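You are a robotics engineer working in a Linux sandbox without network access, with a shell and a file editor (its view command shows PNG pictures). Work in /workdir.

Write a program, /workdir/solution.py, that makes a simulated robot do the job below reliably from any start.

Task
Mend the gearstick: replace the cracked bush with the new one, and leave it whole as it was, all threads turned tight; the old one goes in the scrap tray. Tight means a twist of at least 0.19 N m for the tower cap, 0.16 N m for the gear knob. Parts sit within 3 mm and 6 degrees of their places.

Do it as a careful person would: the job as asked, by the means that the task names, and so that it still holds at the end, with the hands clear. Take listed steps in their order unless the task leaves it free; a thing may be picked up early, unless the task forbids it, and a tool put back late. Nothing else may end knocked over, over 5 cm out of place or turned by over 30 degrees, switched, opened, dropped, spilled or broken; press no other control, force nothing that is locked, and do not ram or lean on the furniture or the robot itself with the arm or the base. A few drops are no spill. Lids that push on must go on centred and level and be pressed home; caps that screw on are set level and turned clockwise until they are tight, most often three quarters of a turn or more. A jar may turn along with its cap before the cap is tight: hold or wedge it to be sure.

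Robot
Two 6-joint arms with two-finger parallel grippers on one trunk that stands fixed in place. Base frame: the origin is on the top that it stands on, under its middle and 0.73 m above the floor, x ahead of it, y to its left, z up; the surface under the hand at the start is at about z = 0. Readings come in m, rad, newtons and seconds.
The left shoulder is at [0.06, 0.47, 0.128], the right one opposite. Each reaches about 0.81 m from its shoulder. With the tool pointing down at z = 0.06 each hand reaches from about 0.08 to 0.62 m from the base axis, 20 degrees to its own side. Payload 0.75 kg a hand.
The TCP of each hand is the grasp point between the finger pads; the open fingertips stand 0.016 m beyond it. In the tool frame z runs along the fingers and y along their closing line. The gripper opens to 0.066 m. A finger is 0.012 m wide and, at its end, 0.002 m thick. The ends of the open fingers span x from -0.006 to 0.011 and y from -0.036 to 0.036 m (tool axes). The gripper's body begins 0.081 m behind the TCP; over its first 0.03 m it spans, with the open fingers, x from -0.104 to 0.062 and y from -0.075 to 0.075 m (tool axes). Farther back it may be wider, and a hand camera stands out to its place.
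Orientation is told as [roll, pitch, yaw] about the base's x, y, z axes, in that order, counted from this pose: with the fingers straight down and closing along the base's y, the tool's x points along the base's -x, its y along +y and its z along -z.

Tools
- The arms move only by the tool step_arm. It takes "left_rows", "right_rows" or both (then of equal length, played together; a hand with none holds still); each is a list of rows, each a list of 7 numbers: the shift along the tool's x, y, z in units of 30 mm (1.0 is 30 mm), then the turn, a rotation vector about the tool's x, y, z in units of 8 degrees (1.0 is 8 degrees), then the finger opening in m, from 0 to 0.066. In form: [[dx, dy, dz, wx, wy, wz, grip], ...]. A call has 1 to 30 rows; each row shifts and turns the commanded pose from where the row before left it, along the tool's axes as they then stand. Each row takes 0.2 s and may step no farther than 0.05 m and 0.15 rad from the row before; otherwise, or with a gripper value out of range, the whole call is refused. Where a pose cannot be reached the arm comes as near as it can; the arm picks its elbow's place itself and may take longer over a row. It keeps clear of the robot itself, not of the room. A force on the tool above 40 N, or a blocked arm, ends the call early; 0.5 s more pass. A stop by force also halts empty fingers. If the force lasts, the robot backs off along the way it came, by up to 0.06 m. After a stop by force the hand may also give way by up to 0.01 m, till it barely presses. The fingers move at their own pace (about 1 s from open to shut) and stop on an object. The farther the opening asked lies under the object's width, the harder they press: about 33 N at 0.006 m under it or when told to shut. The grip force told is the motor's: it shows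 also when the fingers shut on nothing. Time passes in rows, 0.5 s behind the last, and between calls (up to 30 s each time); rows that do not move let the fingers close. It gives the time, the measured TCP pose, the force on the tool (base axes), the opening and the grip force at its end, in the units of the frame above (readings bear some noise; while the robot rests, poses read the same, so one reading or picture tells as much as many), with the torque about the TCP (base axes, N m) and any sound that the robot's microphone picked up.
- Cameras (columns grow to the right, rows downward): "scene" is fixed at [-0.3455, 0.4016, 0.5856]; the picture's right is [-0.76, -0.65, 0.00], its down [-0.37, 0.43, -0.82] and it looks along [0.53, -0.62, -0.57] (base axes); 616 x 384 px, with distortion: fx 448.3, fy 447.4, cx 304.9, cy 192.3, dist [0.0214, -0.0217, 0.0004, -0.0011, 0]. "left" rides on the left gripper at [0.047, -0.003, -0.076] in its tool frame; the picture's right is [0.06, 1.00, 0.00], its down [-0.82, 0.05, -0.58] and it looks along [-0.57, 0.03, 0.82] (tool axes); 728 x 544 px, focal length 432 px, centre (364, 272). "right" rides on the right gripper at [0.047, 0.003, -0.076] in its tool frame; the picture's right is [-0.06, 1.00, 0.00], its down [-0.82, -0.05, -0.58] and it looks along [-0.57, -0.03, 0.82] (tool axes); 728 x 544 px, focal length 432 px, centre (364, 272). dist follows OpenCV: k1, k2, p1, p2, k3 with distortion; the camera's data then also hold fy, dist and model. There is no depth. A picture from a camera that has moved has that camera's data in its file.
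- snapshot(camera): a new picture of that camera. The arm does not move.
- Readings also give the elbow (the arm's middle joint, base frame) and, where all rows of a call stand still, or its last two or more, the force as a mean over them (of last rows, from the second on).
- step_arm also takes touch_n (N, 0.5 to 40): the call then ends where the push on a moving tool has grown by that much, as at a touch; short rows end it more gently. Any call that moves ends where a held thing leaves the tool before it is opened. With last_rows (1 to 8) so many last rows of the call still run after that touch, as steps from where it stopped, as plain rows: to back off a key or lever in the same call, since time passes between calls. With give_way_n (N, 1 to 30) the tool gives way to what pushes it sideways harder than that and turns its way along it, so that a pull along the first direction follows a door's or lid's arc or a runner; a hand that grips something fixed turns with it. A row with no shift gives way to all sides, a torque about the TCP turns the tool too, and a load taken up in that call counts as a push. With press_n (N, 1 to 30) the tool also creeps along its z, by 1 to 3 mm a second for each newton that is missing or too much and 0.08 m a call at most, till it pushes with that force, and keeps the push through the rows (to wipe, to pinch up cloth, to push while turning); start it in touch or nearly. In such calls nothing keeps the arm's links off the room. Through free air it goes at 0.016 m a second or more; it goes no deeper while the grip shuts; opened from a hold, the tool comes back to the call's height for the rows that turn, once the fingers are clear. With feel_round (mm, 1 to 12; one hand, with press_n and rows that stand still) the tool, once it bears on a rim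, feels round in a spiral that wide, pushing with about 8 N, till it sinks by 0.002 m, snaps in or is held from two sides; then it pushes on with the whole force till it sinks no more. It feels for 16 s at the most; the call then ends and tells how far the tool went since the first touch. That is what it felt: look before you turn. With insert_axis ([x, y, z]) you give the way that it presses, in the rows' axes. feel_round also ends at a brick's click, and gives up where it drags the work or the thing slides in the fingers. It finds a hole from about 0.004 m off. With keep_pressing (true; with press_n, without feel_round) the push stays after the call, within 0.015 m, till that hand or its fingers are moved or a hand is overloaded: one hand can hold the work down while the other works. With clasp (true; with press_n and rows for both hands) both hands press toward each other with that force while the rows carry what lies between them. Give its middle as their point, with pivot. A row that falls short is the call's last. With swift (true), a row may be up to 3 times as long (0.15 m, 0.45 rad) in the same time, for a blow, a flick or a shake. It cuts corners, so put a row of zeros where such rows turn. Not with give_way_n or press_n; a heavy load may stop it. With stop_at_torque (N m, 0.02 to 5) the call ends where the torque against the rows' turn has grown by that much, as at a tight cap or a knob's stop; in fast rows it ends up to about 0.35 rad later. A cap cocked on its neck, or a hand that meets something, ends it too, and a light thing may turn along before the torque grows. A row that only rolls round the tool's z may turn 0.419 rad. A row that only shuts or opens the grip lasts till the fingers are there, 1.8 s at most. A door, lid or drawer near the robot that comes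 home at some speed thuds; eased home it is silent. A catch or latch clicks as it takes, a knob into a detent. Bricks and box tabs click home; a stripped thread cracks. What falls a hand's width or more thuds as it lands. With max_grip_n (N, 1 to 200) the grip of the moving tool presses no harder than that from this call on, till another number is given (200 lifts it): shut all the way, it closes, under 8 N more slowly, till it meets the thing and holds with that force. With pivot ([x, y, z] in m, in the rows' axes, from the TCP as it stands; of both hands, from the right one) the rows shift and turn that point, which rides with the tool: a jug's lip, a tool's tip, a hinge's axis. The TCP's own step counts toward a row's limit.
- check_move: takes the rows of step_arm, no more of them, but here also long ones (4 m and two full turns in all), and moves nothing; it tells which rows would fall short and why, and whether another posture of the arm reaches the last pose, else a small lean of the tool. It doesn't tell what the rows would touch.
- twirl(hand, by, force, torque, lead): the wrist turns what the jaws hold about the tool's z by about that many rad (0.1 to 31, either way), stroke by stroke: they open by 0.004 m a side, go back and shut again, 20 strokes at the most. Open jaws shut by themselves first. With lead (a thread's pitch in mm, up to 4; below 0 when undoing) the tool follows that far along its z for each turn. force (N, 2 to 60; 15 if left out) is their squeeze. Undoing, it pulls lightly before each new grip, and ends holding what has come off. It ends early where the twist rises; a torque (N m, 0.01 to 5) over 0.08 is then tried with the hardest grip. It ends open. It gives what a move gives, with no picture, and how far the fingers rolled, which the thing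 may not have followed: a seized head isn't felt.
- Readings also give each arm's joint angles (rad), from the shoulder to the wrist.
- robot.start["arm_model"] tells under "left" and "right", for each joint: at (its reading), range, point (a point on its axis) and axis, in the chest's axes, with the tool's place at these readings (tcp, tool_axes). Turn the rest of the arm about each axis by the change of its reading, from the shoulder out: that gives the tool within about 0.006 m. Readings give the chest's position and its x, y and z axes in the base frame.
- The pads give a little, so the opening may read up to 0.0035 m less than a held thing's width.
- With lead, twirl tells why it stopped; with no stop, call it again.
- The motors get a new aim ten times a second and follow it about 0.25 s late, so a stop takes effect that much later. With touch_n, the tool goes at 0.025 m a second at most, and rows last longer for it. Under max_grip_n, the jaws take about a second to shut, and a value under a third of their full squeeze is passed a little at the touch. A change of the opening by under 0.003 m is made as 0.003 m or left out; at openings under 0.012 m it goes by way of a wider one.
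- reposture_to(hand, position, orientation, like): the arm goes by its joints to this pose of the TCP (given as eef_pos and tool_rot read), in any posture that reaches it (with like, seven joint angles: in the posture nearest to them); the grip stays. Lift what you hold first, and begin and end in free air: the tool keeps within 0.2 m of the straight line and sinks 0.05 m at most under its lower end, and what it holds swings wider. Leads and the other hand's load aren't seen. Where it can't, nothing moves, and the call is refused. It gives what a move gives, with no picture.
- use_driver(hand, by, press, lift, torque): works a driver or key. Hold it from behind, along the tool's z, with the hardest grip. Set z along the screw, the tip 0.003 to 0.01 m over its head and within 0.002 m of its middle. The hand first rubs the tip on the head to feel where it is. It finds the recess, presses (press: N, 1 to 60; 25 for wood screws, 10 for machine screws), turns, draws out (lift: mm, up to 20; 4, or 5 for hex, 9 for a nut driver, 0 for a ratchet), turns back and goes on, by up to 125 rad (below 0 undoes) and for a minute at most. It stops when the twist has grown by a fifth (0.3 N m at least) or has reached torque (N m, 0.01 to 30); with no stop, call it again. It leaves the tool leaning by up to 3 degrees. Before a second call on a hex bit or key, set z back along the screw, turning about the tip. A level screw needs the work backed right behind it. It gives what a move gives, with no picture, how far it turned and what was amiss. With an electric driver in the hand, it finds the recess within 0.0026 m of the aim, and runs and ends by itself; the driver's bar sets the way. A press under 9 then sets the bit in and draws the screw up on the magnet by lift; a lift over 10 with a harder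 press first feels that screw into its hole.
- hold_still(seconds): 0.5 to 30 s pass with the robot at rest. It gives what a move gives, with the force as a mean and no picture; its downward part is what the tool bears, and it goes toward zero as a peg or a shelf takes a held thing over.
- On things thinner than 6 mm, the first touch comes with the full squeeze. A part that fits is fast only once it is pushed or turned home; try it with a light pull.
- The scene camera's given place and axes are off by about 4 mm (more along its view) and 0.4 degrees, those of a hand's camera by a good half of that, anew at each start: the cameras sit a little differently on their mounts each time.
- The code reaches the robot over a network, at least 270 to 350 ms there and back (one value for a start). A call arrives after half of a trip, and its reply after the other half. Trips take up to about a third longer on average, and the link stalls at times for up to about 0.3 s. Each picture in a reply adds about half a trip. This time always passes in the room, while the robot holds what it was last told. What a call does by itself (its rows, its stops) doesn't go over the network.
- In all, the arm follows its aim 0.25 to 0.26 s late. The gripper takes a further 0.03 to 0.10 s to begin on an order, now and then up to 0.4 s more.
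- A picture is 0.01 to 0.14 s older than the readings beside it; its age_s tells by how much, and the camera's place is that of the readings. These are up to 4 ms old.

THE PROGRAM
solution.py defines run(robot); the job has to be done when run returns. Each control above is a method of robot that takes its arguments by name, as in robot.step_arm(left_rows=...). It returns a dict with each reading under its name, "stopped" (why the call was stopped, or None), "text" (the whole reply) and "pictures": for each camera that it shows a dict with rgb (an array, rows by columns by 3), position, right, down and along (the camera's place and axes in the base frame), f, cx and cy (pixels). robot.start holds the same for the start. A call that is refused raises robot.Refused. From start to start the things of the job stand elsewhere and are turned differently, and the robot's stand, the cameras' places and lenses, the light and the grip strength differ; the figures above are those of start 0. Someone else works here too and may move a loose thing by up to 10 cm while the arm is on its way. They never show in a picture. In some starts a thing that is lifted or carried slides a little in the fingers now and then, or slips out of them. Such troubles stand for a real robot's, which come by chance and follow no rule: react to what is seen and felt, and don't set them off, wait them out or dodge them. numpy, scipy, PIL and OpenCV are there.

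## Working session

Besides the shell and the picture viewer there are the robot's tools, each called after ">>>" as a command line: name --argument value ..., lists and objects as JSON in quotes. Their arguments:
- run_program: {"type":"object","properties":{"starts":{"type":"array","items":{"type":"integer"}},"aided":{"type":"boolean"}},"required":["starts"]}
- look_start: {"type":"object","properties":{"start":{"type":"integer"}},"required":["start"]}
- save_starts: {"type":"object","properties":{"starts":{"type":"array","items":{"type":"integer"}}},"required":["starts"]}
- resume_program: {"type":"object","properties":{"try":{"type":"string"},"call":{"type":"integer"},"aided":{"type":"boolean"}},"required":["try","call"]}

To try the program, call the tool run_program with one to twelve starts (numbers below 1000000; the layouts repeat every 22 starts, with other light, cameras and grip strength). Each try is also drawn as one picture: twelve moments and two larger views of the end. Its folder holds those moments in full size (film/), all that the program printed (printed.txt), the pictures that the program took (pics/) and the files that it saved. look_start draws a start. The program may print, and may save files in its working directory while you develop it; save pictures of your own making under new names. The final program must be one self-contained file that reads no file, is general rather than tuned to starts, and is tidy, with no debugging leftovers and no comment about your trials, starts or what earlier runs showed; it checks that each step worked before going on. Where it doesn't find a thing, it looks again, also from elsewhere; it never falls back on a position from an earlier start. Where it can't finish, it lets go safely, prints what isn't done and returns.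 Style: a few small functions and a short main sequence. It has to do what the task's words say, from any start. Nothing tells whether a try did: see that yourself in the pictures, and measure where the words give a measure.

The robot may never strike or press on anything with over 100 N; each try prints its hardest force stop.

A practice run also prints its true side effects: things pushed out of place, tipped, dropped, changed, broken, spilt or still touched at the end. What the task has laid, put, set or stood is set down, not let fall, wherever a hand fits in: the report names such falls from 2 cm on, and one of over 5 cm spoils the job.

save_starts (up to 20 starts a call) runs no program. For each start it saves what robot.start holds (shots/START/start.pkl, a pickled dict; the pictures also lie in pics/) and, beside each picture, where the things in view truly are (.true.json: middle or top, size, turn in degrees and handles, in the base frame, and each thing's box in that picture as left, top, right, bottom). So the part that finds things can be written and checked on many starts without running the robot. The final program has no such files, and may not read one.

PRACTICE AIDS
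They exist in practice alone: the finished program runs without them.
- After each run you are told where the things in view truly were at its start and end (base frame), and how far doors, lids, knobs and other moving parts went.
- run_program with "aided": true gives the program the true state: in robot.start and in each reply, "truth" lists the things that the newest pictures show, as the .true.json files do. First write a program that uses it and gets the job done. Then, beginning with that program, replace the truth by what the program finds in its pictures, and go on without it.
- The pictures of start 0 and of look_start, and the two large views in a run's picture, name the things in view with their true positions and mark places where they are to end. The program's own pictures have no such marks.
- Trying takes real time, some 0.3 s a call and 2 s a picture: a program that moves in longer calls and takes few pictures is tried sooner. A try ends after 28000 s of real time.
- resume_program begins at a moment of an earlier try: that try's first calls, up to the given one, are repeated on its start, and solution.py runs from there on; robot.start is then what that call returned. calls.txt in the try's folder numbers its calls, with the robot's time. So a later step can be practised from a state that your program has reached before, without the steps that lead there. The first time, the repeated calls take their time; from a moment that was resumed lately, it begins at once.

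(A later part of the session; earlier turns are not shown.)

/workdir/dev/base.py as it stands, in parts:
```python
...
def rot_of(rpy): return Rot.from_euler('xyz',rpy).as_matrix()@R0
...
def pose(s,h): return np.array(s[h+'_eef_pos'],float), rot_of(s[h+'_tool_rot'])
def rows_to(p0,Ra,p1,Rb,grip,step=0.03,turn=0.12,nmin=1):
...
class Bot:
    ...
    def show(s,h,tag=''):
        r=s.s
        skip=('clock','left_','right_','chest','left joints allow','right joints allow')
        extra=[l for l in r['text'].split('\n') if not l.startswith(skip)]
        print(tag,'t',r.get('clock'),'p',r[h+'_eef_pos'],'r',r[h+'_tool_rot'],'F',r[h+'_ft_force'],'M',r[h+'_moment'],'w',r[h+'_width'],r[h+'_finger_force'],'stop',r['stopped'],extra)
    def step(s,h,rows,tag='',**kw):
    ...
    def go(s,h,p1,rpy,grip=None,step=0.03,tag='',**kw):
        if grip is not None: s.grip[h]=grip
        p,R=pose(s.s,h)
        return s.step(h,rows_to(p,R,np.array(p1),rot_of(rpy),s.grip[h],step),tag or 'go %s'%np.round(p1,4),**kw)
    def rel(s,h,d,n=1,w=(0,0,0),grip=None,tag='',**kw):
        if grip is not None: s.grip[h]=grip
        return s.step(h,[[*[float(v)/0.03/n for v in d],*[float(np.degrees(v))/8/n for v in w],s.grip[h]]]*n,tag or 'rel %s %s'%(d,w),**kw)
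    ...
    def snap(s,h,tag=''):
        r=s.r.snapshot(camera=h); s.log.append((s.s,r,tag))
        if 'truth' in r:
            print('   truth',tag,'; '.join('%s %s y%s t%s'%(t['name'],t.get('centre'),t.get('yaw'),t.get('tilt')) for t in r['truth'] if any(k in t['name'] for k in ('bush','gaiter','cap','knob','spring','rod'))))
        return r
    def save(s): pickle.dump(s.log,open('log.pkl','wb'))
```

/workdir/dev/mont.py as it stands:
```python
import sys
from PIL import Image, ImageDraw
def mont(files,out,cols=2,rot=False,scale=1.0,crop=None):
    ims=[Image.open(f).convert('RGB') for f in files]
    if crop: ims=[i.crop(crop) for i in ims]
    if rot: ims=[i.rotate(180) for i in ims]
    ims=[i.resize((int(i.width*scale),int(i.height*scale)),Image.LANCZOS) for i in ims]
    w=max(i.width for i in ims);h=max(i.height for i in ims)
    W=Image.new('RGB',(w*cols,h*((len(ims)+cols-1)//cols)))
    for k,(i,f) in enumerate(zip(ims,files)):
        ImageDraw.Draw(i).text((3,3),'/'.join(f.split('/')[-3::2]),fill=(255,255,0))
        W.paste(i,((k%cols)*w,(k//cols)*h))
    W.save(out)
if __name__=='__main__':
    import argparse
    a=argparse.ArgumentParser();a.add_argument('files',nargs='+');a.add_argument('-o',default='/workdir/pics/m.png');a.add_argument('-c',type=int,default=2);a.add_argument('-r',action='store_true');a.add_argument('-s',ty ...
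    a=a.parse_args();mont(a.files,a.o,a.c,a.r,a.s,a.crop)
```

```bash
cd /workdir; sed 's/np.float64//g' runs/006_start8/printed.txt | head -36 | cut -c1-170; cat runs/006_start8/calls.txt | tail -12;  python3 dev/mont.py -r -c 2 -s 0.8 $(ls runs/006_start8/pics/*_left.png | tail -4)
```

```text
go [0.25 0.1  0.24] t 3.1 p [0.2483, 0.0984, 0.2375] r [0.002, 0.003, -1.396] F [4.8, -10.9, 4.1] M [0.02, -0.05, 0.13] w 0.066 0.1 stop None []
go [ 0.1315 -0.018   0.2235] t 5.4 p [0.1297, -0.0148, 0.2275] r [0.005, -0.005, -1.408] F [-1.9, 15.6, -7.7] M [-0.1, -0.02, -0.11] w 0.066 0.1 stop None []
rel [0, 0, 0] (0, 0, 0) t 6.7 p [0.1298, -0.0155, 0.2277] r [0.005, -0.007, -1.409] F [-1.8, 15.0, -7.0] M [-0.13, -0.03, -0.14] w 0.066 0.2 stop None []
rel [0, 0, 0] (0, 0, 0) t 8.1 p [0.1298, -0.0156, 0.2278] r [0.005, -0.007, -1.409] F [-0.9, 14.2, -5.4] M [-0.08, 0.01, -0.1] w 0.066 0.0 stop None []
rel [(0.001), (0.0), (0.0)] (0, 0, 0) t 9.1 p [0.1298, -0.016, 0.2278] r [0.005, -0.009, -1.409] F [1.1, -3.8, 2.9] M [0.13, 0.05, -0.12] w 0.066 0.1 stop None []
rel [(0.001), (0.0), (0.0)] (0, 0, 0) t 10.2 p [0.1295, -0.0156, 0.2259] r [0.005, -0.005, -1.408] F [1.6, -11.4, 4.8] M [0.04, 0.03, -0.05] w 0.066 0.0 stop None []
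rel [(0.001), (0.0), (0.0)] (0, 0, 0) t 11.3 p [0.1295, -0.0152, 0.2251] r [0.005, -0.003, -1.408] F [1.6, -12.8, 5.9] M [0.08, 0.05, -0.03] w 0.066 0.1 stop None []
rel [(0.001), (0.0), (0.0)] (0, 0, 0) t 12.4 p [0.1294, -0.0141, 0.2208] r [0.005, 0.005, -1.409] F [3.5, -18.2, 5.4] M [0.1, 0.01, -0.01] w 0.066 0.1 stop None []
rel [(0.001), (0.0), (0.0)] (0, 0, 0) t 13.4 p [0.1294, -0.0136, 0.2208] r [0.005, 0.005, -1.409] F [2.3, -17.1, 5.4] M [0.09, 0.03, 0.03] w 0.066 0.1 stop None []
rel [(-0.001), (-0.0), (-0.0)] (0, 0, 0) t 14.6 p [0.1295, -0.0133, 0.2209] r [0.005, 0.003, -1.407] F [1.4, -13.2, 3.8] M [0.07, 0.01, 0.05] w 0.066 0.1 stop None []
rel [(-0.001), (-0.0), (-0.0)] (0, 0, 0) t 15.7 p [0.1295, -0.0128, 0.221] r [0.005, 0.005, -1.407] F [-0.3, 3.6, -3.5] M [-0.08, -0.02, 0.01] w 0.066 0.1 stop None []
rel [(-0.001), (-0.0), (-0.0)] (0, 0, 0) t 16.8 p [0.1297, -0.0128, 0.2232] r [0.005, 0.003, -1.407] F [-1.3, 9.6, -6.6] M [-0.11, -0.01, 0.0] w 0.066 0.0 stop None []
rel [(-0.001), (-0.0), (-0.0)] (0, 0, 0) t 17.9 p [0.1298, -0.0136, 0.2246] r [0.005, -0.002, -1.407] F [-1.1, 13.1, -6.7] M [-0.1, -0.04, 0.03] w 0.066 0.0 stop None []
rel [(-0.001), (-0.0), (-0.0)] (0, 0, 0) t 19.0 p [0.13, -0.0147, 0.2269] r [0.005, -0.005, -1.407] F [-3.1, 16.2, -6.4] M [-0.12, -0.03, 0.02] w 0.066 0.0 stop None []
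rel [(0.0), (0.001), (0.0)] (0, 0, 0) t 20.1 p [0.1306, -0.0147, 0.2271] r [0.005, -0.005, -1.405] F [-2.8, 12.1, -5.2] M [-0.12, -0.02, 0.05] w 0.066 0.1 stop None []
rel [(0.0), (0.001), (0.0)] (0, 0, 0) t 21.2 p [0.1314, -0.0146, 0.2271] r [0.005, -0.005, -1.405] F [-2.4, 11.8, -6.3] M [-0.11, 0.02, 0.11] w 0.066 0.0 stop None []
rel [(0.0), (0.001), (0.0)] (0, 0, 0) t 22.3 p [0.1325, -0.0144, 0.2272] r [0.005, -0.007, -1.403] F [-2.3, 6.7, -1.9] M [0.14, 0.03, 0.09] w 0.066 0.0 stop None []
rel [(0.0), (0.001), (0.0)] (0, 0, 0) t 23.5 p [0.1336, -0.0144, 0.2273] r [0.005, -0.005, -1.403] F [-1.6, 12.4, -6.3] M [-0.04, 0.01, 0.12] w 0.066 0.0 stop None []
rel [(0.0), (0.001), (0.0)] (0, 0, 0) t 24.6 p [0.1345, -0.0143, 0.2271] r [0.005, -0.007, -1.403] F [-0.2, -4.8, 3.0] M [0.13, 0.03, 0.1] w 0.066 0.1 stop None []
rel [(-0.0), (-0.001), (-0.0)] (0, 0, 0) t 25.8 p [0.1349, -0.0143, 0.227] r [0.005, -0.007, -1.403] F [-0.3, 2.6, -1.4] M [-0.01, 0.0, 0.05] w 0.066 0.1 stop None []
rel [(-0.0), (-0.001), (-0.0)] (0, 0, 0) t 26.9 p [0.1349, -0.0143, 0.227] r [0.005, -0.007, -1.403] F [0.3, -0.7, 0.8] M [0.04, 0.01, 0.02] w 0.066 0.1 stop None []
rel [(-0.0), (-0.001), (-0.0)] (0, 0, 0) t 28.0 p [0.1349, -0.0143, 0.2269] r [0.005, -0.007, -1.403] F [-1.4, 6.7, -2.9] M [-0.08, -0.02, 0.01] w 0.066 0.1 stop None []
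rel [(-0.0), (-0.001), (-0.0)] (0, 0, 0) t 29.1 p [0.1348, -0.0138, 0.227] r [0.005, -0.004, -1.403] F [-1.3, 10.8, -5.2] M [-0.07, -0.02, -0.08] w 0.066 0.1 stop None []
rel [(-0.0), (-0.001), (-0.0)] (0, 0, 0) t 30.3 p [0.1347, -0.0139, 0.2271] r [0.005, -0.005, -1.403] F [-2.1, 14.8, -6.9] M [-0.07, -0.02, -0.09] w 0.066 0.0 stop None [
rel [(0.0), (0.0), (0.001)] (0, 0, 0) t 31.4 p [0.1347, -0.0141, 0.2272] r [0.005, -0.005, -1.403] F [-0.1, 11.0, -3.6] M [0.11, 0.04, -0.14] w 0.066 0.0 stop None []
rel [(0.0), (0.0), (0.001)] (0, 0, 0) t 32.5 p [0.1346, -0.0143, 0.2272] r [0.005, -0.005, -1.403] F [-0.9, 9.3, -3.2] M [0.11, 0.01, -0.09] w 0.066 0.0 stop None []
rel [(0.0), (0.0), (0.001)] (0, 0, 0) t 33.6 p [0.1349, -0.0153, 0.2273] r [0.005, -0.012, -1.403] F [1.8, -3.2, 3.7] M [0.04, 0.04, -0.04] w 0.066 0.0 stop None []
rel [(0.0), (0.0), (0.001)] (0, 0, 0) t 34.7 p [0.1346, -0.0158, 0.2256] r [0.005, -0.01, -1.403] F [2.1, -6.8, 5.5] M [0.08, 0.03, -0.1] w 0.066 0.0 stop None []
rel [(0.0), (0.0), (0.001)] (0, 0, 0) t 35.8 p [0.1345, -0.016, 0.2236] r [0.005, -0.01, -1.403] F [1.4, -8.0, 4.8] M [0.14, 0.01, -0.1] w 0.066 0.2 stop None []
rel [(-0.0), (-0.0), (-0.001)] (0, 0, 0) t 36.9 p [0.1338, -0.0162, 0.2235] r [0.005, -0.01, -1.403] F [2.6, -6.9, 3.7] M [-0.02, 0.0, -0.09] w 0.066 0.1 stop None []
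rel [(-0.0), (-0.0), (-0.001)] (0, 0, 0) t 38.0 p [0.1334, -0.0155, 0.2235] r [0.005, -0.007, -1.405] F [0.6, -0.4, -0.2] M [-0.11, -0.04, -0.15] w 0.066 0.0 stop None []
rel [(-0.0), (-0.0), (-0.001)] (0, 0, 0) t 39.1 p [0.1333, -0.0151, 0.2235] r [0.005, -0.005, -1.405] F [0.6, -1.9, 0.6] M [-0.12, -0.01, -0.12] w 0.066 0.0 stop None []
rel [(-0.0), (-0.0), (-0.001)] (0, 0, 0) t 40.2 p [0.1334, -0.014, 0.2234] r [0.005, 0.0, -1.405] F [-1.4, 9.2, -5.3] M [-0.09, -0.02, -0.03] w 0.066 0.0 stop None []
rel [(-0.0), (-0.0), (-0.001)] (0, 0, 0) t 41.4 p [0.133, -0.0135, 0.2243] r [0.005, 0.001, -1.405] F [-0.7, 11.3, -6.7] M [-0.07, 0.04, -0.05] w 0.066 0.1 stop None []
go [ 0.1315 -0.018   0.2235] t 42.4 p [0.1331, -0.0177, 0.2264] r [0.003, -0.002, -1.396] F [-1.1, 15.9, -8.3] M [-0.08, -0.11, -0.08] w 0.066 0.2 stop None []
go [ 0.1315 -0.018   0.1735] t 43.7 p [0.1317, -0.0237, 0.1698] r [0.002, 0.007, -1.398] F [2.9, -17.0, 3.3] M [0.07, -0.06, 0.02] w 0.066 0.0 stop None []
33 40.2 s step_arm
34 41.4 s step_arm
35 42.4 s step_arm
36 43.7 s step_arm
37 44.8 s step_arm
38 45.2 s snapshot
39 48.1 s step_arm
40 48.5 s snapshot
41 111.6 s twirl
42 112.0 s snapshot
43 116.4 s twirl
44 116.9 s snapshot
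```

View /workdir/pics/m.png

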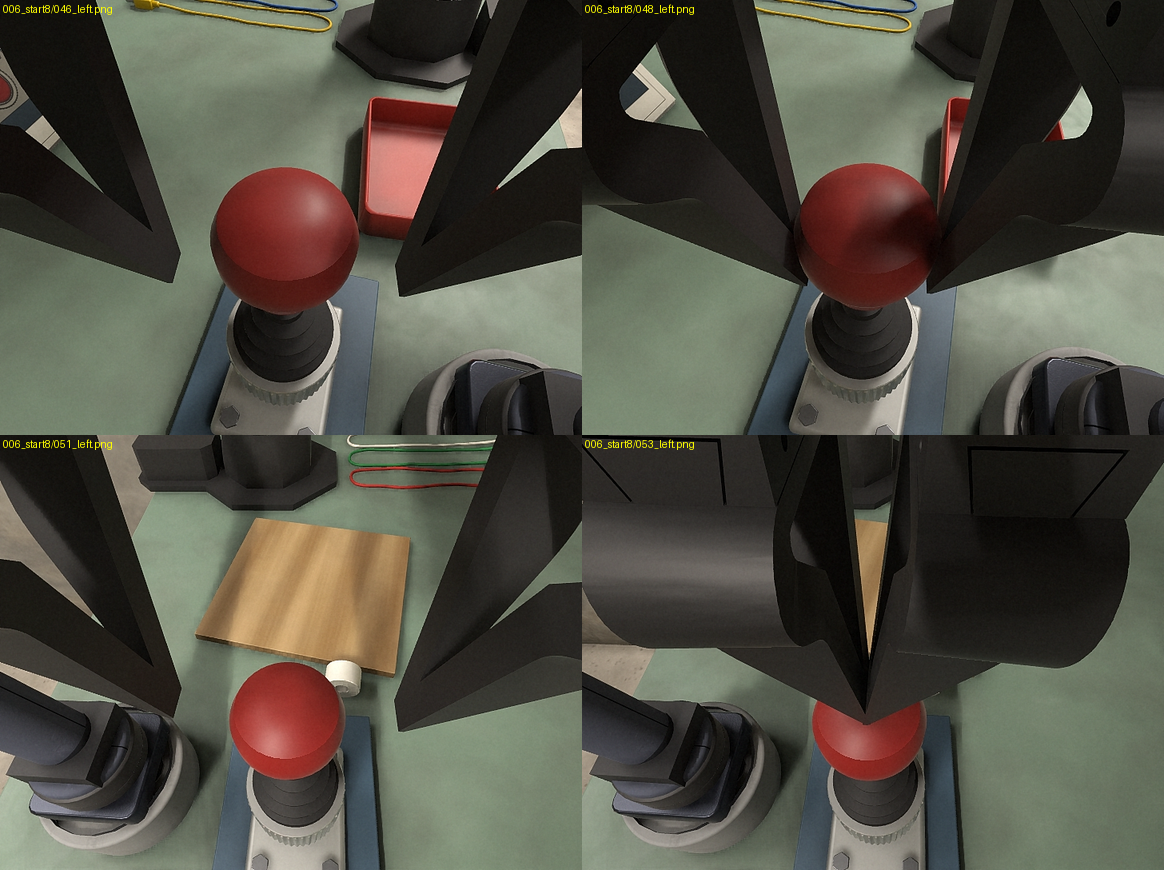

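```bash
cd /workdir; cat >> dev/base.py <<'E'
def settle(b,h,p,rpy,n=2,**kw):
    for i in range(n): b.go(h,p,rpy,**kw)
def roll(b,h,ang,dz=0,rate=0.4,**kw):
    n=max(1,int(np.ceil(abs(ang)/rate)))
    return b.rel(h,[0,0,dz],n,w=(0,0,ang),tag='roll %.2f'%ang,**kw)
E
sed -i "s/skip=('clock'/skip=('stopped','clock'/; s/'stop',r\['stopped'\],extra/'q7',r[h+'_joint angles'][6],r['stopped'] or '',extra or ''/" dev/base.py
cat dev/base.py > solution.py; cat >> solution.py <<'E'
def run(robot):
    b=Bot(robot); h='left'
    g=np.array([0.13,-0.015,0])+[0.0015,-0.003,-0.0015]
    Y=[0,0,-1.4]
    b.go(h,[0.25,0.1,0.24],Y)
    b.go(h,g+[0,0,0.225],Y)
    settle(b,h,g+[0,0,0.175],Y,3)
    roll(b,h,2.7)
    for k in range(4):
        b.rel(h,[0,0,0],grip=0.0,max_grip_n=25)
        b.snap(h)
        for j in range(3):
            roll(b,h,-1.8,-0.0005)
            b.snap(h)
        b.rel(h,[0,0,-0.006],3,tag='pull')
        b.snap(h)
        b.rel(h,[0,0,0.006],3,tag='back')
        b.rel(h,[0,0,0],grip=0.055)
        b.snap(h)
        roll(b,h,5.4)
    b.save()
E
```

```text
(no output)
```

>>> run_program --starts '[8]' --aided true

```text
start 8: the program ran to its end; ended at 92 s after 62 calls; force stops 0; side effects: none; picture: runs/007_start8/film.png
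truly, at the start (base frame, m): gearstick middle [0.13, -0.015, 0.031], turned -90.0 degrees; gear lever rod middle [0.13, -0.015, 0.093], turned -90.0 degrees; new bush middle [0.164, 0.094, 0.016], turned -7.0 degrees; lever gaiter middle [0.13, -0.015, 0.113], turned -90.0 degrees; tower cap middle [0.13, -0.015, 0.077], turned -90.0 degrees; gear knob middle [0.13, -0.015, 0.169], turned -90.0 degrees; scrap tray top [0.047, -0.214, 0.004], turned 95.0 degrees; yellow plug middle [0.459, -0.46, 0.007], turned 90.0 degrees; yellow plug middle [0.459, -0.5, 0.007], turned 90.0 degrees; gearstick leaflet middle [0.506, -0.032, 0.133], turned -93.0 degrees; blue plug middle [0.459, -0.52, 0.007], turned 90.0 degrees; yellow test lead middle [0.303, -0.48, 0.003]; blue plug middle [0.459, -0.56, 0.007], turned 90.0 degrees; blue test lead middle [0.303, -0.54, 0.003]; spare parts board middle [0.133, 0.223, 0.005], turned -101.0 degrees; scrap tray middle [0.047, -0.214, 0.018], turned -85.0 degrees
truly, at the end (base frame, m): gearstick middle [0.13, -0.015, 0.031], turned -90.0 degrees; gear lever rod middle [0.13, -0.015, 0.093], turned -89.0 degrees; new bush middle [0.164, 0.094, 0.016], turned -7.0 degrees; lever gaiter middle [0.13, -0.015, 0.113], turned -93.0 degrees; tower cap middle [0.13, -0.015, 0.077], turned -90.0 degrees; gear knob middle [0.13, -0.015, 0.174], turned 66.0 degrees; scrap tray top [0.047, -0.214, 0.004], turned 95.0 degrees; yellow plug middle [0.459, -0.46, 0.007], turned 90.0 degrees; yellow plug middle [0.459, -0.5, 0.007], turned 90.0 degrees; blue plug middle [0.459, -0.52, 0.007], turned 90.0 degrees; scrap tray middle [0.047, -0.214, 0.018], turned -85.0 degrees; yellow test lead middle [0.303, -0.48, 0.003]; blue plug middle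 [0.459, -0.56, 0.007], turned 90.0 degrees; spare parts board middle [0.133, 0.223, 0.005], turned -101.0 degrees; blue test lead middle [0.303, -0.54, 0.003]; gearstick leaflet middle [0.506, -0.032, 0.133], turned -93.0 degrees
, 0, 0] (0, 0, 0) t 73.6 p [0.1333, -0.016, 0.1776] r [0.003, -0.004, 2.195] F [-1.2, 0.8, 0.3] M [-0.11, 0.05, 0.03] w 0.0361 22.5 q7 -2.669  
   truth  gear lever rod [0.131, -0.015, 0.093] y-90.0 t1; new bush [0.164, 0.094, 0.016] y-7.0 t90; lever gaiter [0.131, -0.015, 0.113] y-92.0 t1; tower cap [0.13, -0.015, 0.077] y-90.0 t0; gear knob [0.132, -0.014, 0.173] y117.0 t1
roll -1.80 t 76.3 p [0.1336, -0.0162, 0.1778] r [-0.002, -0.005, -2.298] F [1.7, -6.7, 0.0] M [-0.05, 0.0, -0.17] w 0.036 22.6 q7 -0.88  
   truth  gear lever rod [0.131, -0.015, 0.093] y-88.0 t1; new bush [0.164, 0.094, 0.016] y-7.0 t90; lever gaiter [0.131, -0.015, 0.113] y-92.0 t1; tower cap [0.13, -0.015, 0.077] y-90.0 t0; gear knob [0.132, -0.016, 0.173] y-140.0 t1
roll -1.80 t 78.8 p [0.1327, -0.0156, 0.1777] r [-0.002, 0.003, -0.505] F [1.5, -9.2, 3.3] M [0.21, -0.05, -0.16] w 0.0359 22.0 q7 0.915  
   truth  gear lever rod [0.131, -0.015, 0.093] y-89.0 t1; new bush [0.164, 0.094, 0.016] y-7.0 t90; lever gaiter [0.131, -0.015, 0.113] y-92.0 t2; tower cap [0.13, -0.015, 0.077] y-90.0 t0; gear knob [0.133, -0.015, 0.173] y-37.0 t1
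roll -1.80 t 81.4 p [0.1332, -0.0159, 0.1778] r [0.003, 0.002, 1.297] F [-0.1, 0.2, 0.7] M [-0.11, -0.21, -0.16] w 0.0357 21.6 q7 2.716  
   truth  gear lever rod [0.131, -0.015, 0.093] y-89.0 t1; new bush [0.164, 0.094, 0.016] y-7.0 t90; lever gaiter [0.131, -0.015, 0.113] y-92.0 t2; tower cap [0.13, -0.015, 0.077] y-90.0 t0; gear knob [0.133, -0.014, 0.174] y66.0 t1
pull t 83.5 p [0.1331, -0.0147, 0.1801] r [0.005, -0.002, 1.3] F [-1.9, 9.0, -11.4] M [-0.3, -0.3, -0.14] w 0.0356 21.6 q7 2.719  
   truth  gear lever rod [0.131, -0.014, 0.095] y-89.0 t1; new bush [0.164, 0.094, 0.016] y-7.0 t90; lever gaiter [0.131, -0.014, 0.113] y-92.0 t2; tower cap [0.13, -0.015, 0.077] y-90.0 t0; gear knob [0.133, -0.013, 0.176] y66.0 t1
back t 85.6 p [0.133, -0.016, 0.1804] r [0.003, 0.003, 1.304] F [2.7, -11.1, 2.2] M [0.22, -0.1, -0.14] w 0.0356 21.3 q7 2.723  
rel [0, 0, 0] (0, 0, 0) t 87.5 p [0.1329, -0.0156, 0.1804] r [0.007, 0.0, 1.307] F [-1.3, 5.9, -2.4] M [-0.09, -0.09, 0.07] w 0.0546 0.1 q7 2.726  
   truth  gear lever rod [0.13, -0.015, 0.093] y-89.0 t0; new bush [0.164, 0.094, 0.016] y-7.0 t90; lever gaiter [0.13, -0.015, 0.113] y-93.0 t0; tower cap [0.13, -0.015, 0.077] y-90.0 t0; gear knob [0.13, -0.015, 0.174] y66.0 t0
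roll 5.40 t 92.0 p [0.1333, -0.016, 0.1798] r [0.005, 0.0, 2.208] F [0.1, -4.7, -0.5] M [-0.02, -0.05, 0.07] w 0.0546 0.1 q7 -2.656
```

```bash
cd /workdir; cat > dev/pr.sh <<'E'
#!/bin/bash
sed -e 's/np.float64//g' -e 's/gear lever //; s/lever //; s/tower //; s/gear //' -e 's/new bush \[0.164, 0.094, 0.016\] y-7.0 t90; //' -e 's/\.0 t/ t/g' -e 's/, /,/g' "$@"
E
chmod +x dev/pr.sh; dev/pr.sh runs/007_start8/printed.txt | sed 's/gaiter.*knob/knob/' | head -48 | cut -c1-150
```

```text
go [0.25 0.1  0.24] t 3.1 p [0.2483,0.0984,0.2375] r [0.002,0.003,-1.396] F [4.8,-10.9,4.1] M [0.02,-0.05,0.13] w 0.066 0.1 q7 -0.293  
go [ 0.1315 -0.018   0.2235] t 5.4 p [0.1297,-0.0148,0.2275] r [0.005,-0.005,-1.408] F [-1.9,15.6,-7.7] M [-0.1,-0.02,-0.11] w 0.066 0.1 q7 0.019  
go [ 0.1315 -0.018   0.1735] t 6.7 p [0.1318,-0.0204,0.1757] r [0.005,0.0,-1.407] F [0.7,-7.9,3.5] M [0.1,-0.04,0.0] w 0.066 0.1 q7 0.021  
go [ 0.1315 -0.018   0.1735] t 7.8 p [0.1319,-0.0187,0.1664] r [0.002,0.009,-1.396] F [1.7,-14.2,2.9] M [0.14,-0.06,-0.1] w 0.066 0.0 q7 0.028  
go [ 0.1315 -0.018   0.1735] t 9.1 p [0.1304,-0.0172,0.1704] r [-0.003,0.007,-1.396] F [1.5,-12.7,1.1] M [0.09,-0.04,0.09] w 0.066 0.0 q7 0.028  
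roll 2.70 t 11.4 p [0.1316,-0.0172,0.1715] r [0.003,-0.005,2.203] F [0.8,-9.5,0.5] M [0.01,0.06,0.06] w 0.066 0.1 q7 -2.658  
rel [0,0,0] (0,0,0) t 13.4 p [0.1317,-0.0173,0.1718] r [0.004,-0.004,2.187] F [0.5,-2.2,-0.3] M [-0.24,0.04,0.02] w 0.0348 23.2 q7 -2.674  
   truth  rod [0.13,-0.015,0.093] y-90 t0; knob [0.13,-0.015,0.169] y-90 t0
roll -1.80 t 15.9 p [0.133,-0.0174,0.1722] r [0.0,-0.003,-2.309] F [0.5,-5.0,-0.1] M [-0.46,-0.16,-0.14] w 0.0347 22.3 q7 -0.888  
   truth  rod [0.131,-0.016,0.093] y-89 t1; knob [0.132,-0.017,0.17] y13 t1
roll -1.80 t 18.4 p [0.1324,-0.0156,0.1724] r [0.0,0.005,-0.506] F [1.6,-7.7,0.6] M [0.04,-0.2,-0.14] w 0.0346 21.8 q7 0.913  
   truth  rod [0.131,-0.015,0.093] y-89 t1; knob [0.133,-0.015,0.17] y116 t1
roll -1.80 t 21.0 p [0.1331,-0.0169,0.1724] r [0.0,0.005,1.29] F [0.7,-7.2,0.4] M [-0.11,-0.38,-0.16] w 0.0345 21.7 q7 2.71  
   truth  rod [0.131,-0.015,0.093] y-89 t1; knob [0.133,-0.015,0.171] y-141 t1
pull t 23.1 p [0.1328,-0.0153,0.1739] r [0.003,-0.002,1.299] F [-1.9,8.8,-12.1] M [-0.35,-0.5,-0.08] w 0.0345 21.6 q7 2.717  
   truth  rod [0.131,-0.014,0.095] y-90 t1; knob [0.133,-0.013,0.172] y-141 t2
back t 25.2 p [0.1327,-0.0154,0.1742] r [0.003,-0.002,1.299] F [-0.7,1.4,-3.4] M [0.12,-0.28,-0.12] w 0.0345 21.3 q7 2.717  
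rel [0,0,0] (0,0,0) t 27.1 p [0.1325,-0.0154,0.1742] r [0.005,-0.002,1.299] F [-2.1,4.7,-1.7] M [-0.1,-0.07,0.02] w 0.0545 0.0 q7 2.719  
   truth  rod [0.13,-0.015,0.093] y-90 t0; knob [0.13,-0.015,0.17] y-141 t0
roll 5.40 t 31.6 p [0.1329,-0.0155,0.1742] r [0.004,-0.003,2.202] F [-0.5,-1.0,-1.7] M [-0.09,-0.1,0.1] w 0.0545 0.1 q7 -2.662  
rel [0,0,0] (0,0,0) t 33.4 p [0.1336,-0.0158,0.1744] r [0.004,-0.002,2.191] F [0.0,0.9,-0.4] M [-0.14,0.0,0.02] w 0.0355 22.8 q7 -2.674  
   truth  rod [0.131,-0.015,0.093] y-90 t1; knob [0.132,-0.014,0.171] y-141 t1
roll -1.80 t 35.9 p [0.134,-0.0157,0.1747] r [-0.002,-0.004,-2.304] F [-0.8,8.6,-2.7] M [-0.42,-0.32,-0.09] w 0.0355 22.5 q7 -0.887  
   truth  rod [0.131,-0.015,0.093] y-89 t1; knob [0.133,-0.016,0.171] y-38 t1
roll -1.80 t 38.4 p [0.1328,-0.0151,0.1751] r [0.0,0.005,-0.507] F [-0.6,1.8,-0.2] M [0.05,-0.12,-0.12] w 0.0354 22.1 q7 0.913  
   truth  rod [0.131,-0.015,0.093] y-89 t1; knob [0.133,-0.015,0.171] y65 t1
roll -1.80 t 40.9 p [0.1335,-0.016,0.1751] r [0.002,0.003,1.292] F [0.9,-2.1,-0.3] M [-0.14,-0.37,-0.15] w 0.0354 22.4 q7 2.71  
   truth  rod [0.131,-0.015,0.093] y-89 t1; knob [0.133,-0.015,0.172] y168 t1
pull t 42.9 p [0.1332,-0.0147,0.1777] r [0.005,-0.004,1.298] F [-1.3,9.2,-11.7] M [-0.28,-0.47,-0.09] w 0.0352 21.7 q7 2.717  
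   truth  rod [0.131,-0.014,0.096] y-90 t1; knob [0.133,-0.013,0.174] y168 t2
back t 45.1 p [0.1331,-0.0156,0.1776] r [0.005,0.002,1.3] F [0.8,-6.6,1.0] M [0.24,-0.08,-0.1] w 0.0352 21.9 q7 2.717  
rel [0,0,0] (0,0,0) t 47.0 p [0.1329,-0.0156,0.1776] r [0.007,0.002,1.302] F [-2.3,5.8,-1.0] M [-0.1,-0.11,-0.01] w 0.0553 0.0 q7 2.721  
   truth  rod [0.13,-0.015,0.093] y-90 t0; knob [0.13,-0.015,0.172] y168 t0
roll 5.40 t 51.4 p [0.1337,-0.0158,0.1763] r [0.003,0.0,2.206] F [0.3,-3.1,-0.6] M [-0.1,-0.08,0.13] w 0.0553 0.0 q7 -2.66  
rel [0,0,0] (0,0,0) t 53.1 p [0.1331,-0.0149,0.1768] r [0.004,-0.007,2.192] F [-0.8,3.3,-0.7] M [0.1,-0.15,0.09] w 0.0361 22.7 q7 -2.672  
   truth  rod [0.131,-0.015,0.093] y-90 t1; knob [0.132,-0.014,0.172] y168 t1
roll -1.80 t 55.7 p [0.1337,-0.0151,0.1769] r [-0.003,-0.003,-2.3] F [-1.7,8.7,-1.5] M [-0.26,-0.07,-0.15] w 0.0361 21.7 q7 -0.883  
   truth  rod [0.131,-0.015,0.093] y-89 t1; knob [0.133,-0.015,0.172] y-89 t1
roll -1.80 t 58.3 p [0.1331,-0.0155,0.1772] r [-0.004,0.005,-0.504] F [2.7,-11.3,3.8] M [0.24,-0.03,-0.09] w 0.0361 21.5 q7 0.915  
   truth  rod [0.131,-0.015,0.093] y-89 t1; knob [0.133,-0.015,0.172] y14 t1
roll -1.80 t 60.9 p [0.1335,-0.0159,0.1773] r [0.004,0.004,1.295] F [0.5,1.0,-0.3] M [-0.27,-0.16,-0.14] w 0.0359 21.3 q7 2.714  
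   truth  rod [0.131,-0.015,0.093] y-89 t1; knob [0.133,-0.014,0.173] y117 t1
pull t 63.0 p [0.1334,-0.0146,0.1799] r [0.007,-0.007,1.302] F [-1.6,7.0,-7.8] M [0.05,-0.2,-0.16] w 0.0357 21.1 q7 2.721  
   truth  rod [0.131,-0.014,0.096] y-90 t1; knob [0.133,-0.013,0.175] y117 t1
back t 65.1 p [0.1332,-0.0164,0.1771] r [0.005,0.002,1.304] F [1.6,-13.8,3.5] M [0.21,0.03,-0.1] w 0.0357 21.4 q7 2.723  
rel [0,0,0] (0,0,0) t 67.4 p [0.1329,-0.0163,0.1771] r [0.007,0.002,1.304] F [-0.8,6.0,-2.2] M [-0.08,-0.12,0.04] w 0.0549 0.0 q7 2.723  
   truth  rod [0.13,-0.015,0.093] y-90 t0; knob [0.13,-0.015,0.173] y117 t0
roll 5.40 t 71.8 p [0.1331,-0.0159,0.1773] r [0.004,-0.005,2.204] F [0.5,-2.8,-1.1] M [-0.06,-0.04,0.07] w 0.0549 0.1 q7 -2.66  
```

```bash
cd /workdir; cat dev/base.py > solution.py; cat >> solution.py <<'E'
def run(robot):
    rng=np.random.default_rng(0)
    out=[]
    for h,sg in (('left',1),):
        s=robot.start
        p=np.array([0.25,0.10*sg,0.23]); rpy=[0,0,-1.2*sg]
        s=robot.reposture_to(hand=h,position=list(p),orientation=rpy)
        R=rot_of(rpy)
        def mv(pts,tag):
            nonlocal p,s
            rows=[]
            for q in pts:
                rows+=rows_to(p,R,q,R,0.066); p=q
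            s=robot.step_arm(**{h+'_rows':rows})
            out.append((h,tag,p.copy(),R,{k:v for k,v in s.items() if k!='truth'}))
        out.append((h,'rep',p.copy(),R,s))
        c=np.array([0.27,0.03*sg,0.17])
        for i in range(14): mv([c+rng.uniform(-0.03,0.03,3)],'big')
        for i in range(14): mv([p+rng.uniform(-0.004,0.004,3)],'small')
        for dirn in ([0,0,1],[0.5,0,1],[0.5,0.7,1],[0.5,-0.7,1]):
          for i in range(5):
            t=c+rng.uniform(-0.03,0.03,3)
            mv([t]+[t+np.array(dirn)*a*(-1)**k for k,a in enumerate(np.linspace(0.010,0.001,10))]+[t],'dither%s'%dirn)
    pickle.dump((robot.start['arm_model'],out),open('log.pkl','wb'))
E
```

```text
(no output)
```

>>> run_program --starts '[14]'

```text
start 14: the program ran to its end; ended at 103 s after 49 calls; force stops 0; side effects: none; picture: runs/008_start14/film.png
truly, at the start (base frame, m): gearstick middle [0.18, 0.035, 0.031], turned -90.0 degrees; new bush middle [0.115, 0.246, 0.019], turned 53.0 degrees; lever gaiter middle [0.18, 0.035, 0.113], turned -90.0 degrees; tower cap middle [0.18, 0.035, 0.077], turned -90.0 degrees; gear knob middle [0.18, 0.035, 0.169], turned -90.0 degrees; scrap tray top [0.167, -0.182, 0.004], turned 53.0 degrees; gearstick leaflet middle [0.538, 0.133, 0.133], turned -91.0 degrees; scrap tray middle [0.167, -0.182, 0.018], turned -127.0 degrees; spare parts board middle [0.086, 0.25, 0.005], turned -74.0 degrees; yellow test lead middle [0.353, -0.43, 0.003]; yellow plug middle [0.509, -0.41, 0.007], turned 90.0 degrees; blue test lead middle [0.353, -0.49, 0.003]; red test lead middle [0.353, 0.5, 0.003]; yellow plug middle [0.509, -0.45, 0.007], turned 90.0 degrees; blue plug middle [0.509, -0.47, 0.007],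 turned 90.0 degrees; red plug middle [0.509, 0.48, 0.007], turned 90.0 degrees
truly, at the end (base frame, m): gearstick middle [0.18, 0.035, 0.031], turned -90.0 degrees; new bush middle [0.115, 0.246, 0.019], turned 53.0 degrees; lever gaiter middle [0.18, 0.035, 0.113], turned -91.0 degrees; tower cap middle [0.18, 0.035, 0.077], turned -90.0 degrees; gear knob middle [0.18, 0.035, 0.169], turned -90.0 degrees; scrap tray top [0.167, -0.182, 0.004], turned 53.0 degrees; scrap tray middle [0.167, -0.182, 0.018], turned -127.0 degrees; gearstick leaflet middle [0.538, 0.133, 0.133], turned -91.0 degrees; spare parts board middle [0.086, 0.25, 0.005], turned -74.0 degrees; yellow test lead middle [0.353, -0.43, 0.003]; yellow plug middle [0.509, -0.41, 0.007], turned 90.0 degrees; blue test lead middle [0.353, -0.49, 0.003]; yellow plug middle [0.509, -0.45, 0.007], turned 90.0 degrees; blue plug middle [0.509, -0.47, 0.007], turned 90.0 degrees
```

```bash
cd /workdir; cat > dev/kin.py <<'E'
import sys; sys.path.insert(0,'dev')
from base import *
from scipy.optimize import least_squares
J=[0,1,3,4,5,6]
class Kin:
    def __init__(s,model,chest=(0,0,0.128)):
        s.at=np.array(model['at'])[J]; s.pt=np.array(model['point'])[J]+chest; s.ax=np.array(model['axis'])[J]
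        s.ax/=np.linalg.norm(s.ax,axis=1,keepdims=True)
        s.tcp=np.array(model['tcp'])+chest; s.R=Rot.from_matrix(np.array(model['tool_axes']).T).as_matrix()
    def fk(s,q):
        p,R=s.tcp,s.R
        for i in range(5,-1,-1):
            D=Rot.from_rotvec(s.ax[i]*(q[i]-s.at[i])).as_matrix(); p=s.pt[i]+D@(p-s.pt[i]); R=D@R
        return p,R
    def ik(s,p,R,q0):
        def f(q):
            a,B=s.fk(q); return np.r_[a-p,0.2*Rot.from_matrix(B@R.T).as_rotvec()]
        return least_squares(f,q0).x
if __name__=='__main__':
    np.set_printoptions(precision=1,suppress=True,linewidth=200,sign=' ',floatmode='fixed')
    m,out=pickle.load(open(sys.argv[1],'rb'))
    K=Kin(m['left']); qp=None
    for h,tag,p,R,s in out:
        q=np.array(s[h+'_joint angles'])[J]; qc=K.ik(p,R,q); qm=K.ik(*pose(s,h),q)
        print(tag,(pose(s,h)[0]-p)*1e3,'q-qc',(q-qc)*1e3,'dqc',(qc-qp)*1e3 if qp is not None else '', np.array(s[h+'_ft_force'])); qp=qc
E
python3 dev/kin.py runs/008_start14/log.pkl
```

```text
rep [  1.7  -0.3 -11.6] q-qc [-3.5 20.0 10.4  3.1 -4.8  6.2] dqc  [ 3.1 -5.3  0.5]
big [ 0.6  5.7 -9.4] q-qc [-7.6  4.3 23.8  3.1 -1.5 -6.0] dqc [  26.2  338.7 -229.5    0.0 -109.2   26.2] [-5.7 12.4 -2.0]
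big [  3.5  -0.3 -15.6] q-qc [-8.0 28.2  9.4  3.0 -7.9 -8.4] dqc [  42.4 -184.9  122.5    0.0   62.4   42.4] [  6.0 -13.6   3.4]
big [-1.2  3.8 -9.7] q-qc [-3.1  5.5 23.2  3.1 -2.1  1.6] dqc [-63.9  76.6 -45.8  -0.1 -30.8 -63.9] [-6.6 10.9 -2.5]
big [-1.6 -0.1 -4.7] q-qc [ 1.2  9.6  0.4  2.1  1.6  0.8] dqc [-41.3  26.0  66.7  -0.0 -92.7 -41.3] [-0.2 -1.2  4.3]
big [ 11.8  13.0 -14.9] q-qc [-29.6   9.3  35.2  -6.9   4.1   2.1] dqc [  51.8  185.3 -458.8    0.0  273.5   51.7] [-9.1 25.4 -8.8]
big [  0.7  -0.6 -15.2] q-qc [-0.4 32.3  0.1 -2.0  1.3 -5.7] dqc [  31.8 -282.0  503.2    0.0 -221.2   31.8] [  6.5 -13.2   1.6]
big [ 1.7  7.5 -7.9] q-qc [-9.0 -2.2 27.5 -3.0 -1.7 -5.3] dqc [  8.6 111.4 -73.4   0.0 -38.0   8.6] [-3.5 11.8 -1.7]
big [  2.5   2.7 -23.0] q-qc [ -5.6  32.9  25.6  -3.0 -13.8  -3.9] dqc [  7.6 -77.0  -1.1   0.0  78.1   7.6] [ 2.5 -1.8 -3.8]
big [ -3.0   1.2 -12.3] q-qc [ 5.0  9.4 27.5 -1.9 -8.3  1.6] dqc [ -40.5  125.4 -273.0   -0.0  147.5  -40.5] [-8.6 14.9 -5.1]
big [ -1.0  -1.8 -19.1] q-qc [ 3.3 37.9  2.2  0.1 -0.5  3.9] dqc [-56.3 -35.5 128.3  -0.0 -92.8 -56.3] [  6.9 -14.9   2.0]
big [ 1.1  0.6 -5.2] q-qc [-2.9 12.5 -1.5  0.1  1.6 -8.2] dqc [ 48.1  32.3  49.8   0.0 -82.1  48.1] [ 1.1 -1.3  4.0]
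big [ -2.2  -2.9 -19.2] q-qc [ 7.1 38.6  1.2  0.1 -5.2  4.8] dqc [-11.0 -28.0  11.3  -0.0  16.8 -11.0] [  6.1 -14.5   0.8]
big [  1.2  -2.7 -17.4] q-qc [-0.6 35.7  2.6  0.1 -8.7 -3.0] dqc [   5.8 -104.1   41.6    0.0   62.5    5.8] [  5.3 -12.9   2.6]
big [ 2.2  1.6 -4.7] q-qc [ -6.8   9.8   1.3   0.1   1.5 -10.1] dqc [ 32.1  55.9  34.3   0.0 -90.2  32.1] [-0.2 -1.1  2.6]
small [ 1.8  2.4 -7.3] q-qc [-4.5  8.8  8.1  0.1 -1.3 -8.8] dqc [-0.3  6.0 -6.8 -0.0  0.7 -0.3] [-1.3  4.2  0.9]
small [ -0.3   2.3 -10.8] q-qc [-0.5 12.0 15.0  0.1 -5.4 -4.9] dqc [ -4.0  12.8 -24.0  -0.0  11.1  -4.0] [-5.3 11.7 -3.4]
small [  2.8   0.1 -14.1] q-qc [-4.4 29.5  0.8  0.1 -1.6 -8.8] dqc [  3.9 -15.5  17.3   0.0  -1.8   3.9] [ 5.1 -9.7  2.2]
small [  2.7   0.3 -17.3] q-qc [-5.7 37.8 -2.3  0.1  1.2 -8.1] dqc [  1.3 -13.3  33.1   0.0 -19.8   1.3] [  7.3 -14.3   2.5]
small [  1.9   2.2 -16.7] q-qc [-5.7 30.0 10.8  0.0 -2.2 -8.0] dqc [  4.9   7.8 -11.1   0.0   3.3   4.9] [ 1.3 -1.3 -1.5]
small [ -0.4   3.8 -12.3] q-qc [-3.1 17.7 14.6  0.1  2.3 -5.4] dqc [-2.6 12.3 -7.8 -0.0 -4.5 -2.6] [-3.4  6.8 -1.7]
small [ 1.0  4.6 -9.4] q-qc [-6.6 10.5 15.8  0.0  2.3 -6.9] dqc [ 3.5  8.2 -2.3  0.0 -5.9  3.5] [-4.8 12.5 -2.6]
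small [ 0.1  3.7 -9.7] q-qc [-3.7  9.1 17.9  0.0 -4.3 -5.1] dqc [  0.2   6.4 -15.0   0.0   8.6   0.2] [-4.9 12.0 -3.1]
small [  1.9   1.2 -14.1] q-qc [-5.2 27.2  4.2  0.0 -0.8 -6.6] dqc [  1.5 -16.1  29.7   0.0 -13.6   1.5] [  5.8 -10.0   2.6]
small [  3.3   0.5 -17.7] q-qc [-6.3 34.8  0.2  0.0 -3.4 -6.7] dqc [ 5.1 -9.6  3.9  0.0  5.6  5.1] [  6.9 -12.1   0.3]
small [  3.0  -0.4 -16.3] q-qc [-4.2 36.2 -4.3 -2.0 -0.4 -4.5] dqc [ -2.2 -13.4  21.5  -0.0  -8.0  -2.2] [  8.0 -15.2   1.9]
small [  3.0   0.6 -18.2] q-qc [-4.5 36.6  2.5 -2.0 -1.4 -4.8] dqc [ 0.3 -5.4 -4.7  0.0 10.1  0.3] [ 5.1 -9.4 -1.0]
small [ -1.5   2.0 -17.7] q-qc [ 2.1 28.3 14.4 -2.0 -0.0  1.8] dqc [ -6.6   6.3 -16.9  -0.0  10.6  -6.6] [-1.8  2.7 -3.9]
small [ -1.4   2.3 -18.2] q-qc [ 2.3 29.6 14.9 -2.0  0.1  1.9] dqc [-0.2 -1.3 -5.5  0.0  6.8 -0.2] [-0.9  1.7 -5.7]
dither[0, 0, 1] [ -0.3  -1.0 -15.8] q-qc [ 3.5 31.1  3.5 -1.9 -0.0  1.1] dqc [-20.2 -16.5 -39.7  -0.0  56.1 -20.2] [  5.5 -12.4   2.3]
dither[0, 0, 1] [-0.0  3.2 -5.5] q-qc [-1.7  7.1  5.8  0.1 10.7 -7.0] dqc [ -22.8  219.0 -368.3   -0.0  149.3  -22.8] [-6.3 13.7  0.0]
dither[0, 0, 1] [ -2.8   0.6 -17.8] q-qc [ 4.7 31.4 11.4  2.1 -3.1  1.4] dqc [ -48.4 -202.3  481.5   -0.0 -279.2  -48.4] [ 3.4 -6.4 -1.4]
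dither[0, 0, 1] [  1.3  -0.7 -17.5] q-qc [-1.5 32.9  6.4  2.1 -1.7 -3.8] dqc [   6.2  -17.5 -161.1    0.0  178.6    6.2] [ 6.9 -9.4  0.8]
dither[0, 0, 1] [  0.2   0.3 -16.9] q-qc [-0.6 30.3 10.7  0.0 -1.4 -5.9] dqc [ 83.1 -75.4 129.7   0.1 -54.4  83.1] [ 1.4 -3.4 -1.6]
dither[0.5, 0, 1] [ 0.7  1.1 -9.9] q-qc [-2.5 18.5  4.0  0.1  3.1 -3.8] dqc [ -49.1  177.8 -150.3   -0.0  -27.5  -49.1] [-2.1  5.0 -0.5]
dither[0.5, 0, 1] [ -0.2   1.6 -18.6] q-qc [-1.9 33.2  9.8  0.1 -1.3 -1.2] dqc [-23.6 -95.6 148.2  -0.0 -52.6 -23.6] [ 2.3 -3.4 -2.0]
dither[0.5, 0, 1] [  0.8  -0.1 -10.7] q-qc [-2.3 18.2  4.8  0.1 -1.4 -3.6] dqc [  56.4   78.0 -259.1    0.1  181.0   56.4] [ 3.0 -4.1  3.0]
dither[0.5, 0, 1] [  3.2   1.4 -14.4] q-qc [-7.3 25.3  8.2 -2.0 -2.9 -5.7] dqc [  42.0 -119.1  253.6    0.0 -134.5   42.0] [ 3.8 -6.2  1.2]
dither[0.5, 0, 1] [12.0  5.7 -6.7] q-qc [-25.4  12.0   2.7  -9.0  -0.1  -7.8] dqc [   2.1   13.3   99.5   -0.0 -112.8    2.1] [ 3.4  3.6  3.1]
dither[0.5, 0.7, 1] [ -1.0  -0.2 -10.5] q-qc [ 1.4 17.6  6.2 -1.9  1.8 -0.9] dqc [ -71.8  115.4 -368.5   -0.1  253.1  -71.8] [-6.5 12.6 -5.5]
dither[0.5, 0.7, 1] [  7.9   2.1 -11.2] q-qc [-16.6  27.2  -5.6  -5.0   2.0  -6.0] dqc [  61.0 -137.6  392.8    0.0 -255.2   61.0] [  8.9 -11.4   3.5]
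dither[0.5, 0.7, 1] [  0.7  -1.4 -11.9] q-qc [ 0.4 26.5 -4.3 -2.0  3.3 -1.9] dqc [ -11.1  109.7 -354.3   -0.0  244.6  -11.1] [-0.1 -1.1  0.7]
dither[0.5, 0.7, 1] [ 0.1 -0.6 -4.8] q-qc [-0.3 14.4 -6.0  0.1  5.2 -3.6] dqc [ -15.3   57.1   50.7   -0.0 -107.8  -15.3] [-1.8  4.0  2.7]
dither[0.5, 0.7, 1] [-8.1 -5.3 -2.6] q-qc [ 16.6  10.3  -9.3   2.1   3.7 -10.7] dqc [-32.9  46.2 -54.7  -0.0   8.5 -32.9] [-2.4  1.4  6.0]
dither[0.5, -0.7, 1] [  1.2   0.2 -16.5] q-qc [-3.9 33.6  0.9  2.0  2.0 -3.3] dqc [  46.5 -149.3  160.7    0.0  -11.4   46.5] [ 2.1 -3.7 -0.8]
dither[0.5, -0.7, 1] [ -0.3  -0.4 -15.1] q-qc [ 0.7 32.1 -3.2  0.1  6.6  0.3] dqc [-56.6  62.5 -47.9  -0.0 -14.6 -56.6] [ 0.9 -2.1 -0.4]
dither[0.5, -0.7, 1] [  2.1   0.3 -16.6] q-qc [-4.1 32.8  4.8  0.1 -1.0 -6.4] dqc [ 29.7 -99.7  92.1   0.0   7.6  29.7] [ 2.6 -3.2 -1.2]
dither[0.5, -0.7, 1] [  2.0   0.4 -14.3] q-qc [-4.2 27.7  2.2 -1.9 -0.3 -4.5] dqc [ -34.9  164.1 -252.4   -0.0   88.3  -34.9] [ 1.2 -0.8 -0.3]
dither[0.5, -0.7, 1] [  1.6   2.0 -15.6] q-qc [-4.7 30.7  4.4 -1.9  0.5 -7.0] dqc [  12.5 -144.9  318.7    0.0 -173.8   12.5] [ 1.7 -0.4 -2.1]
```

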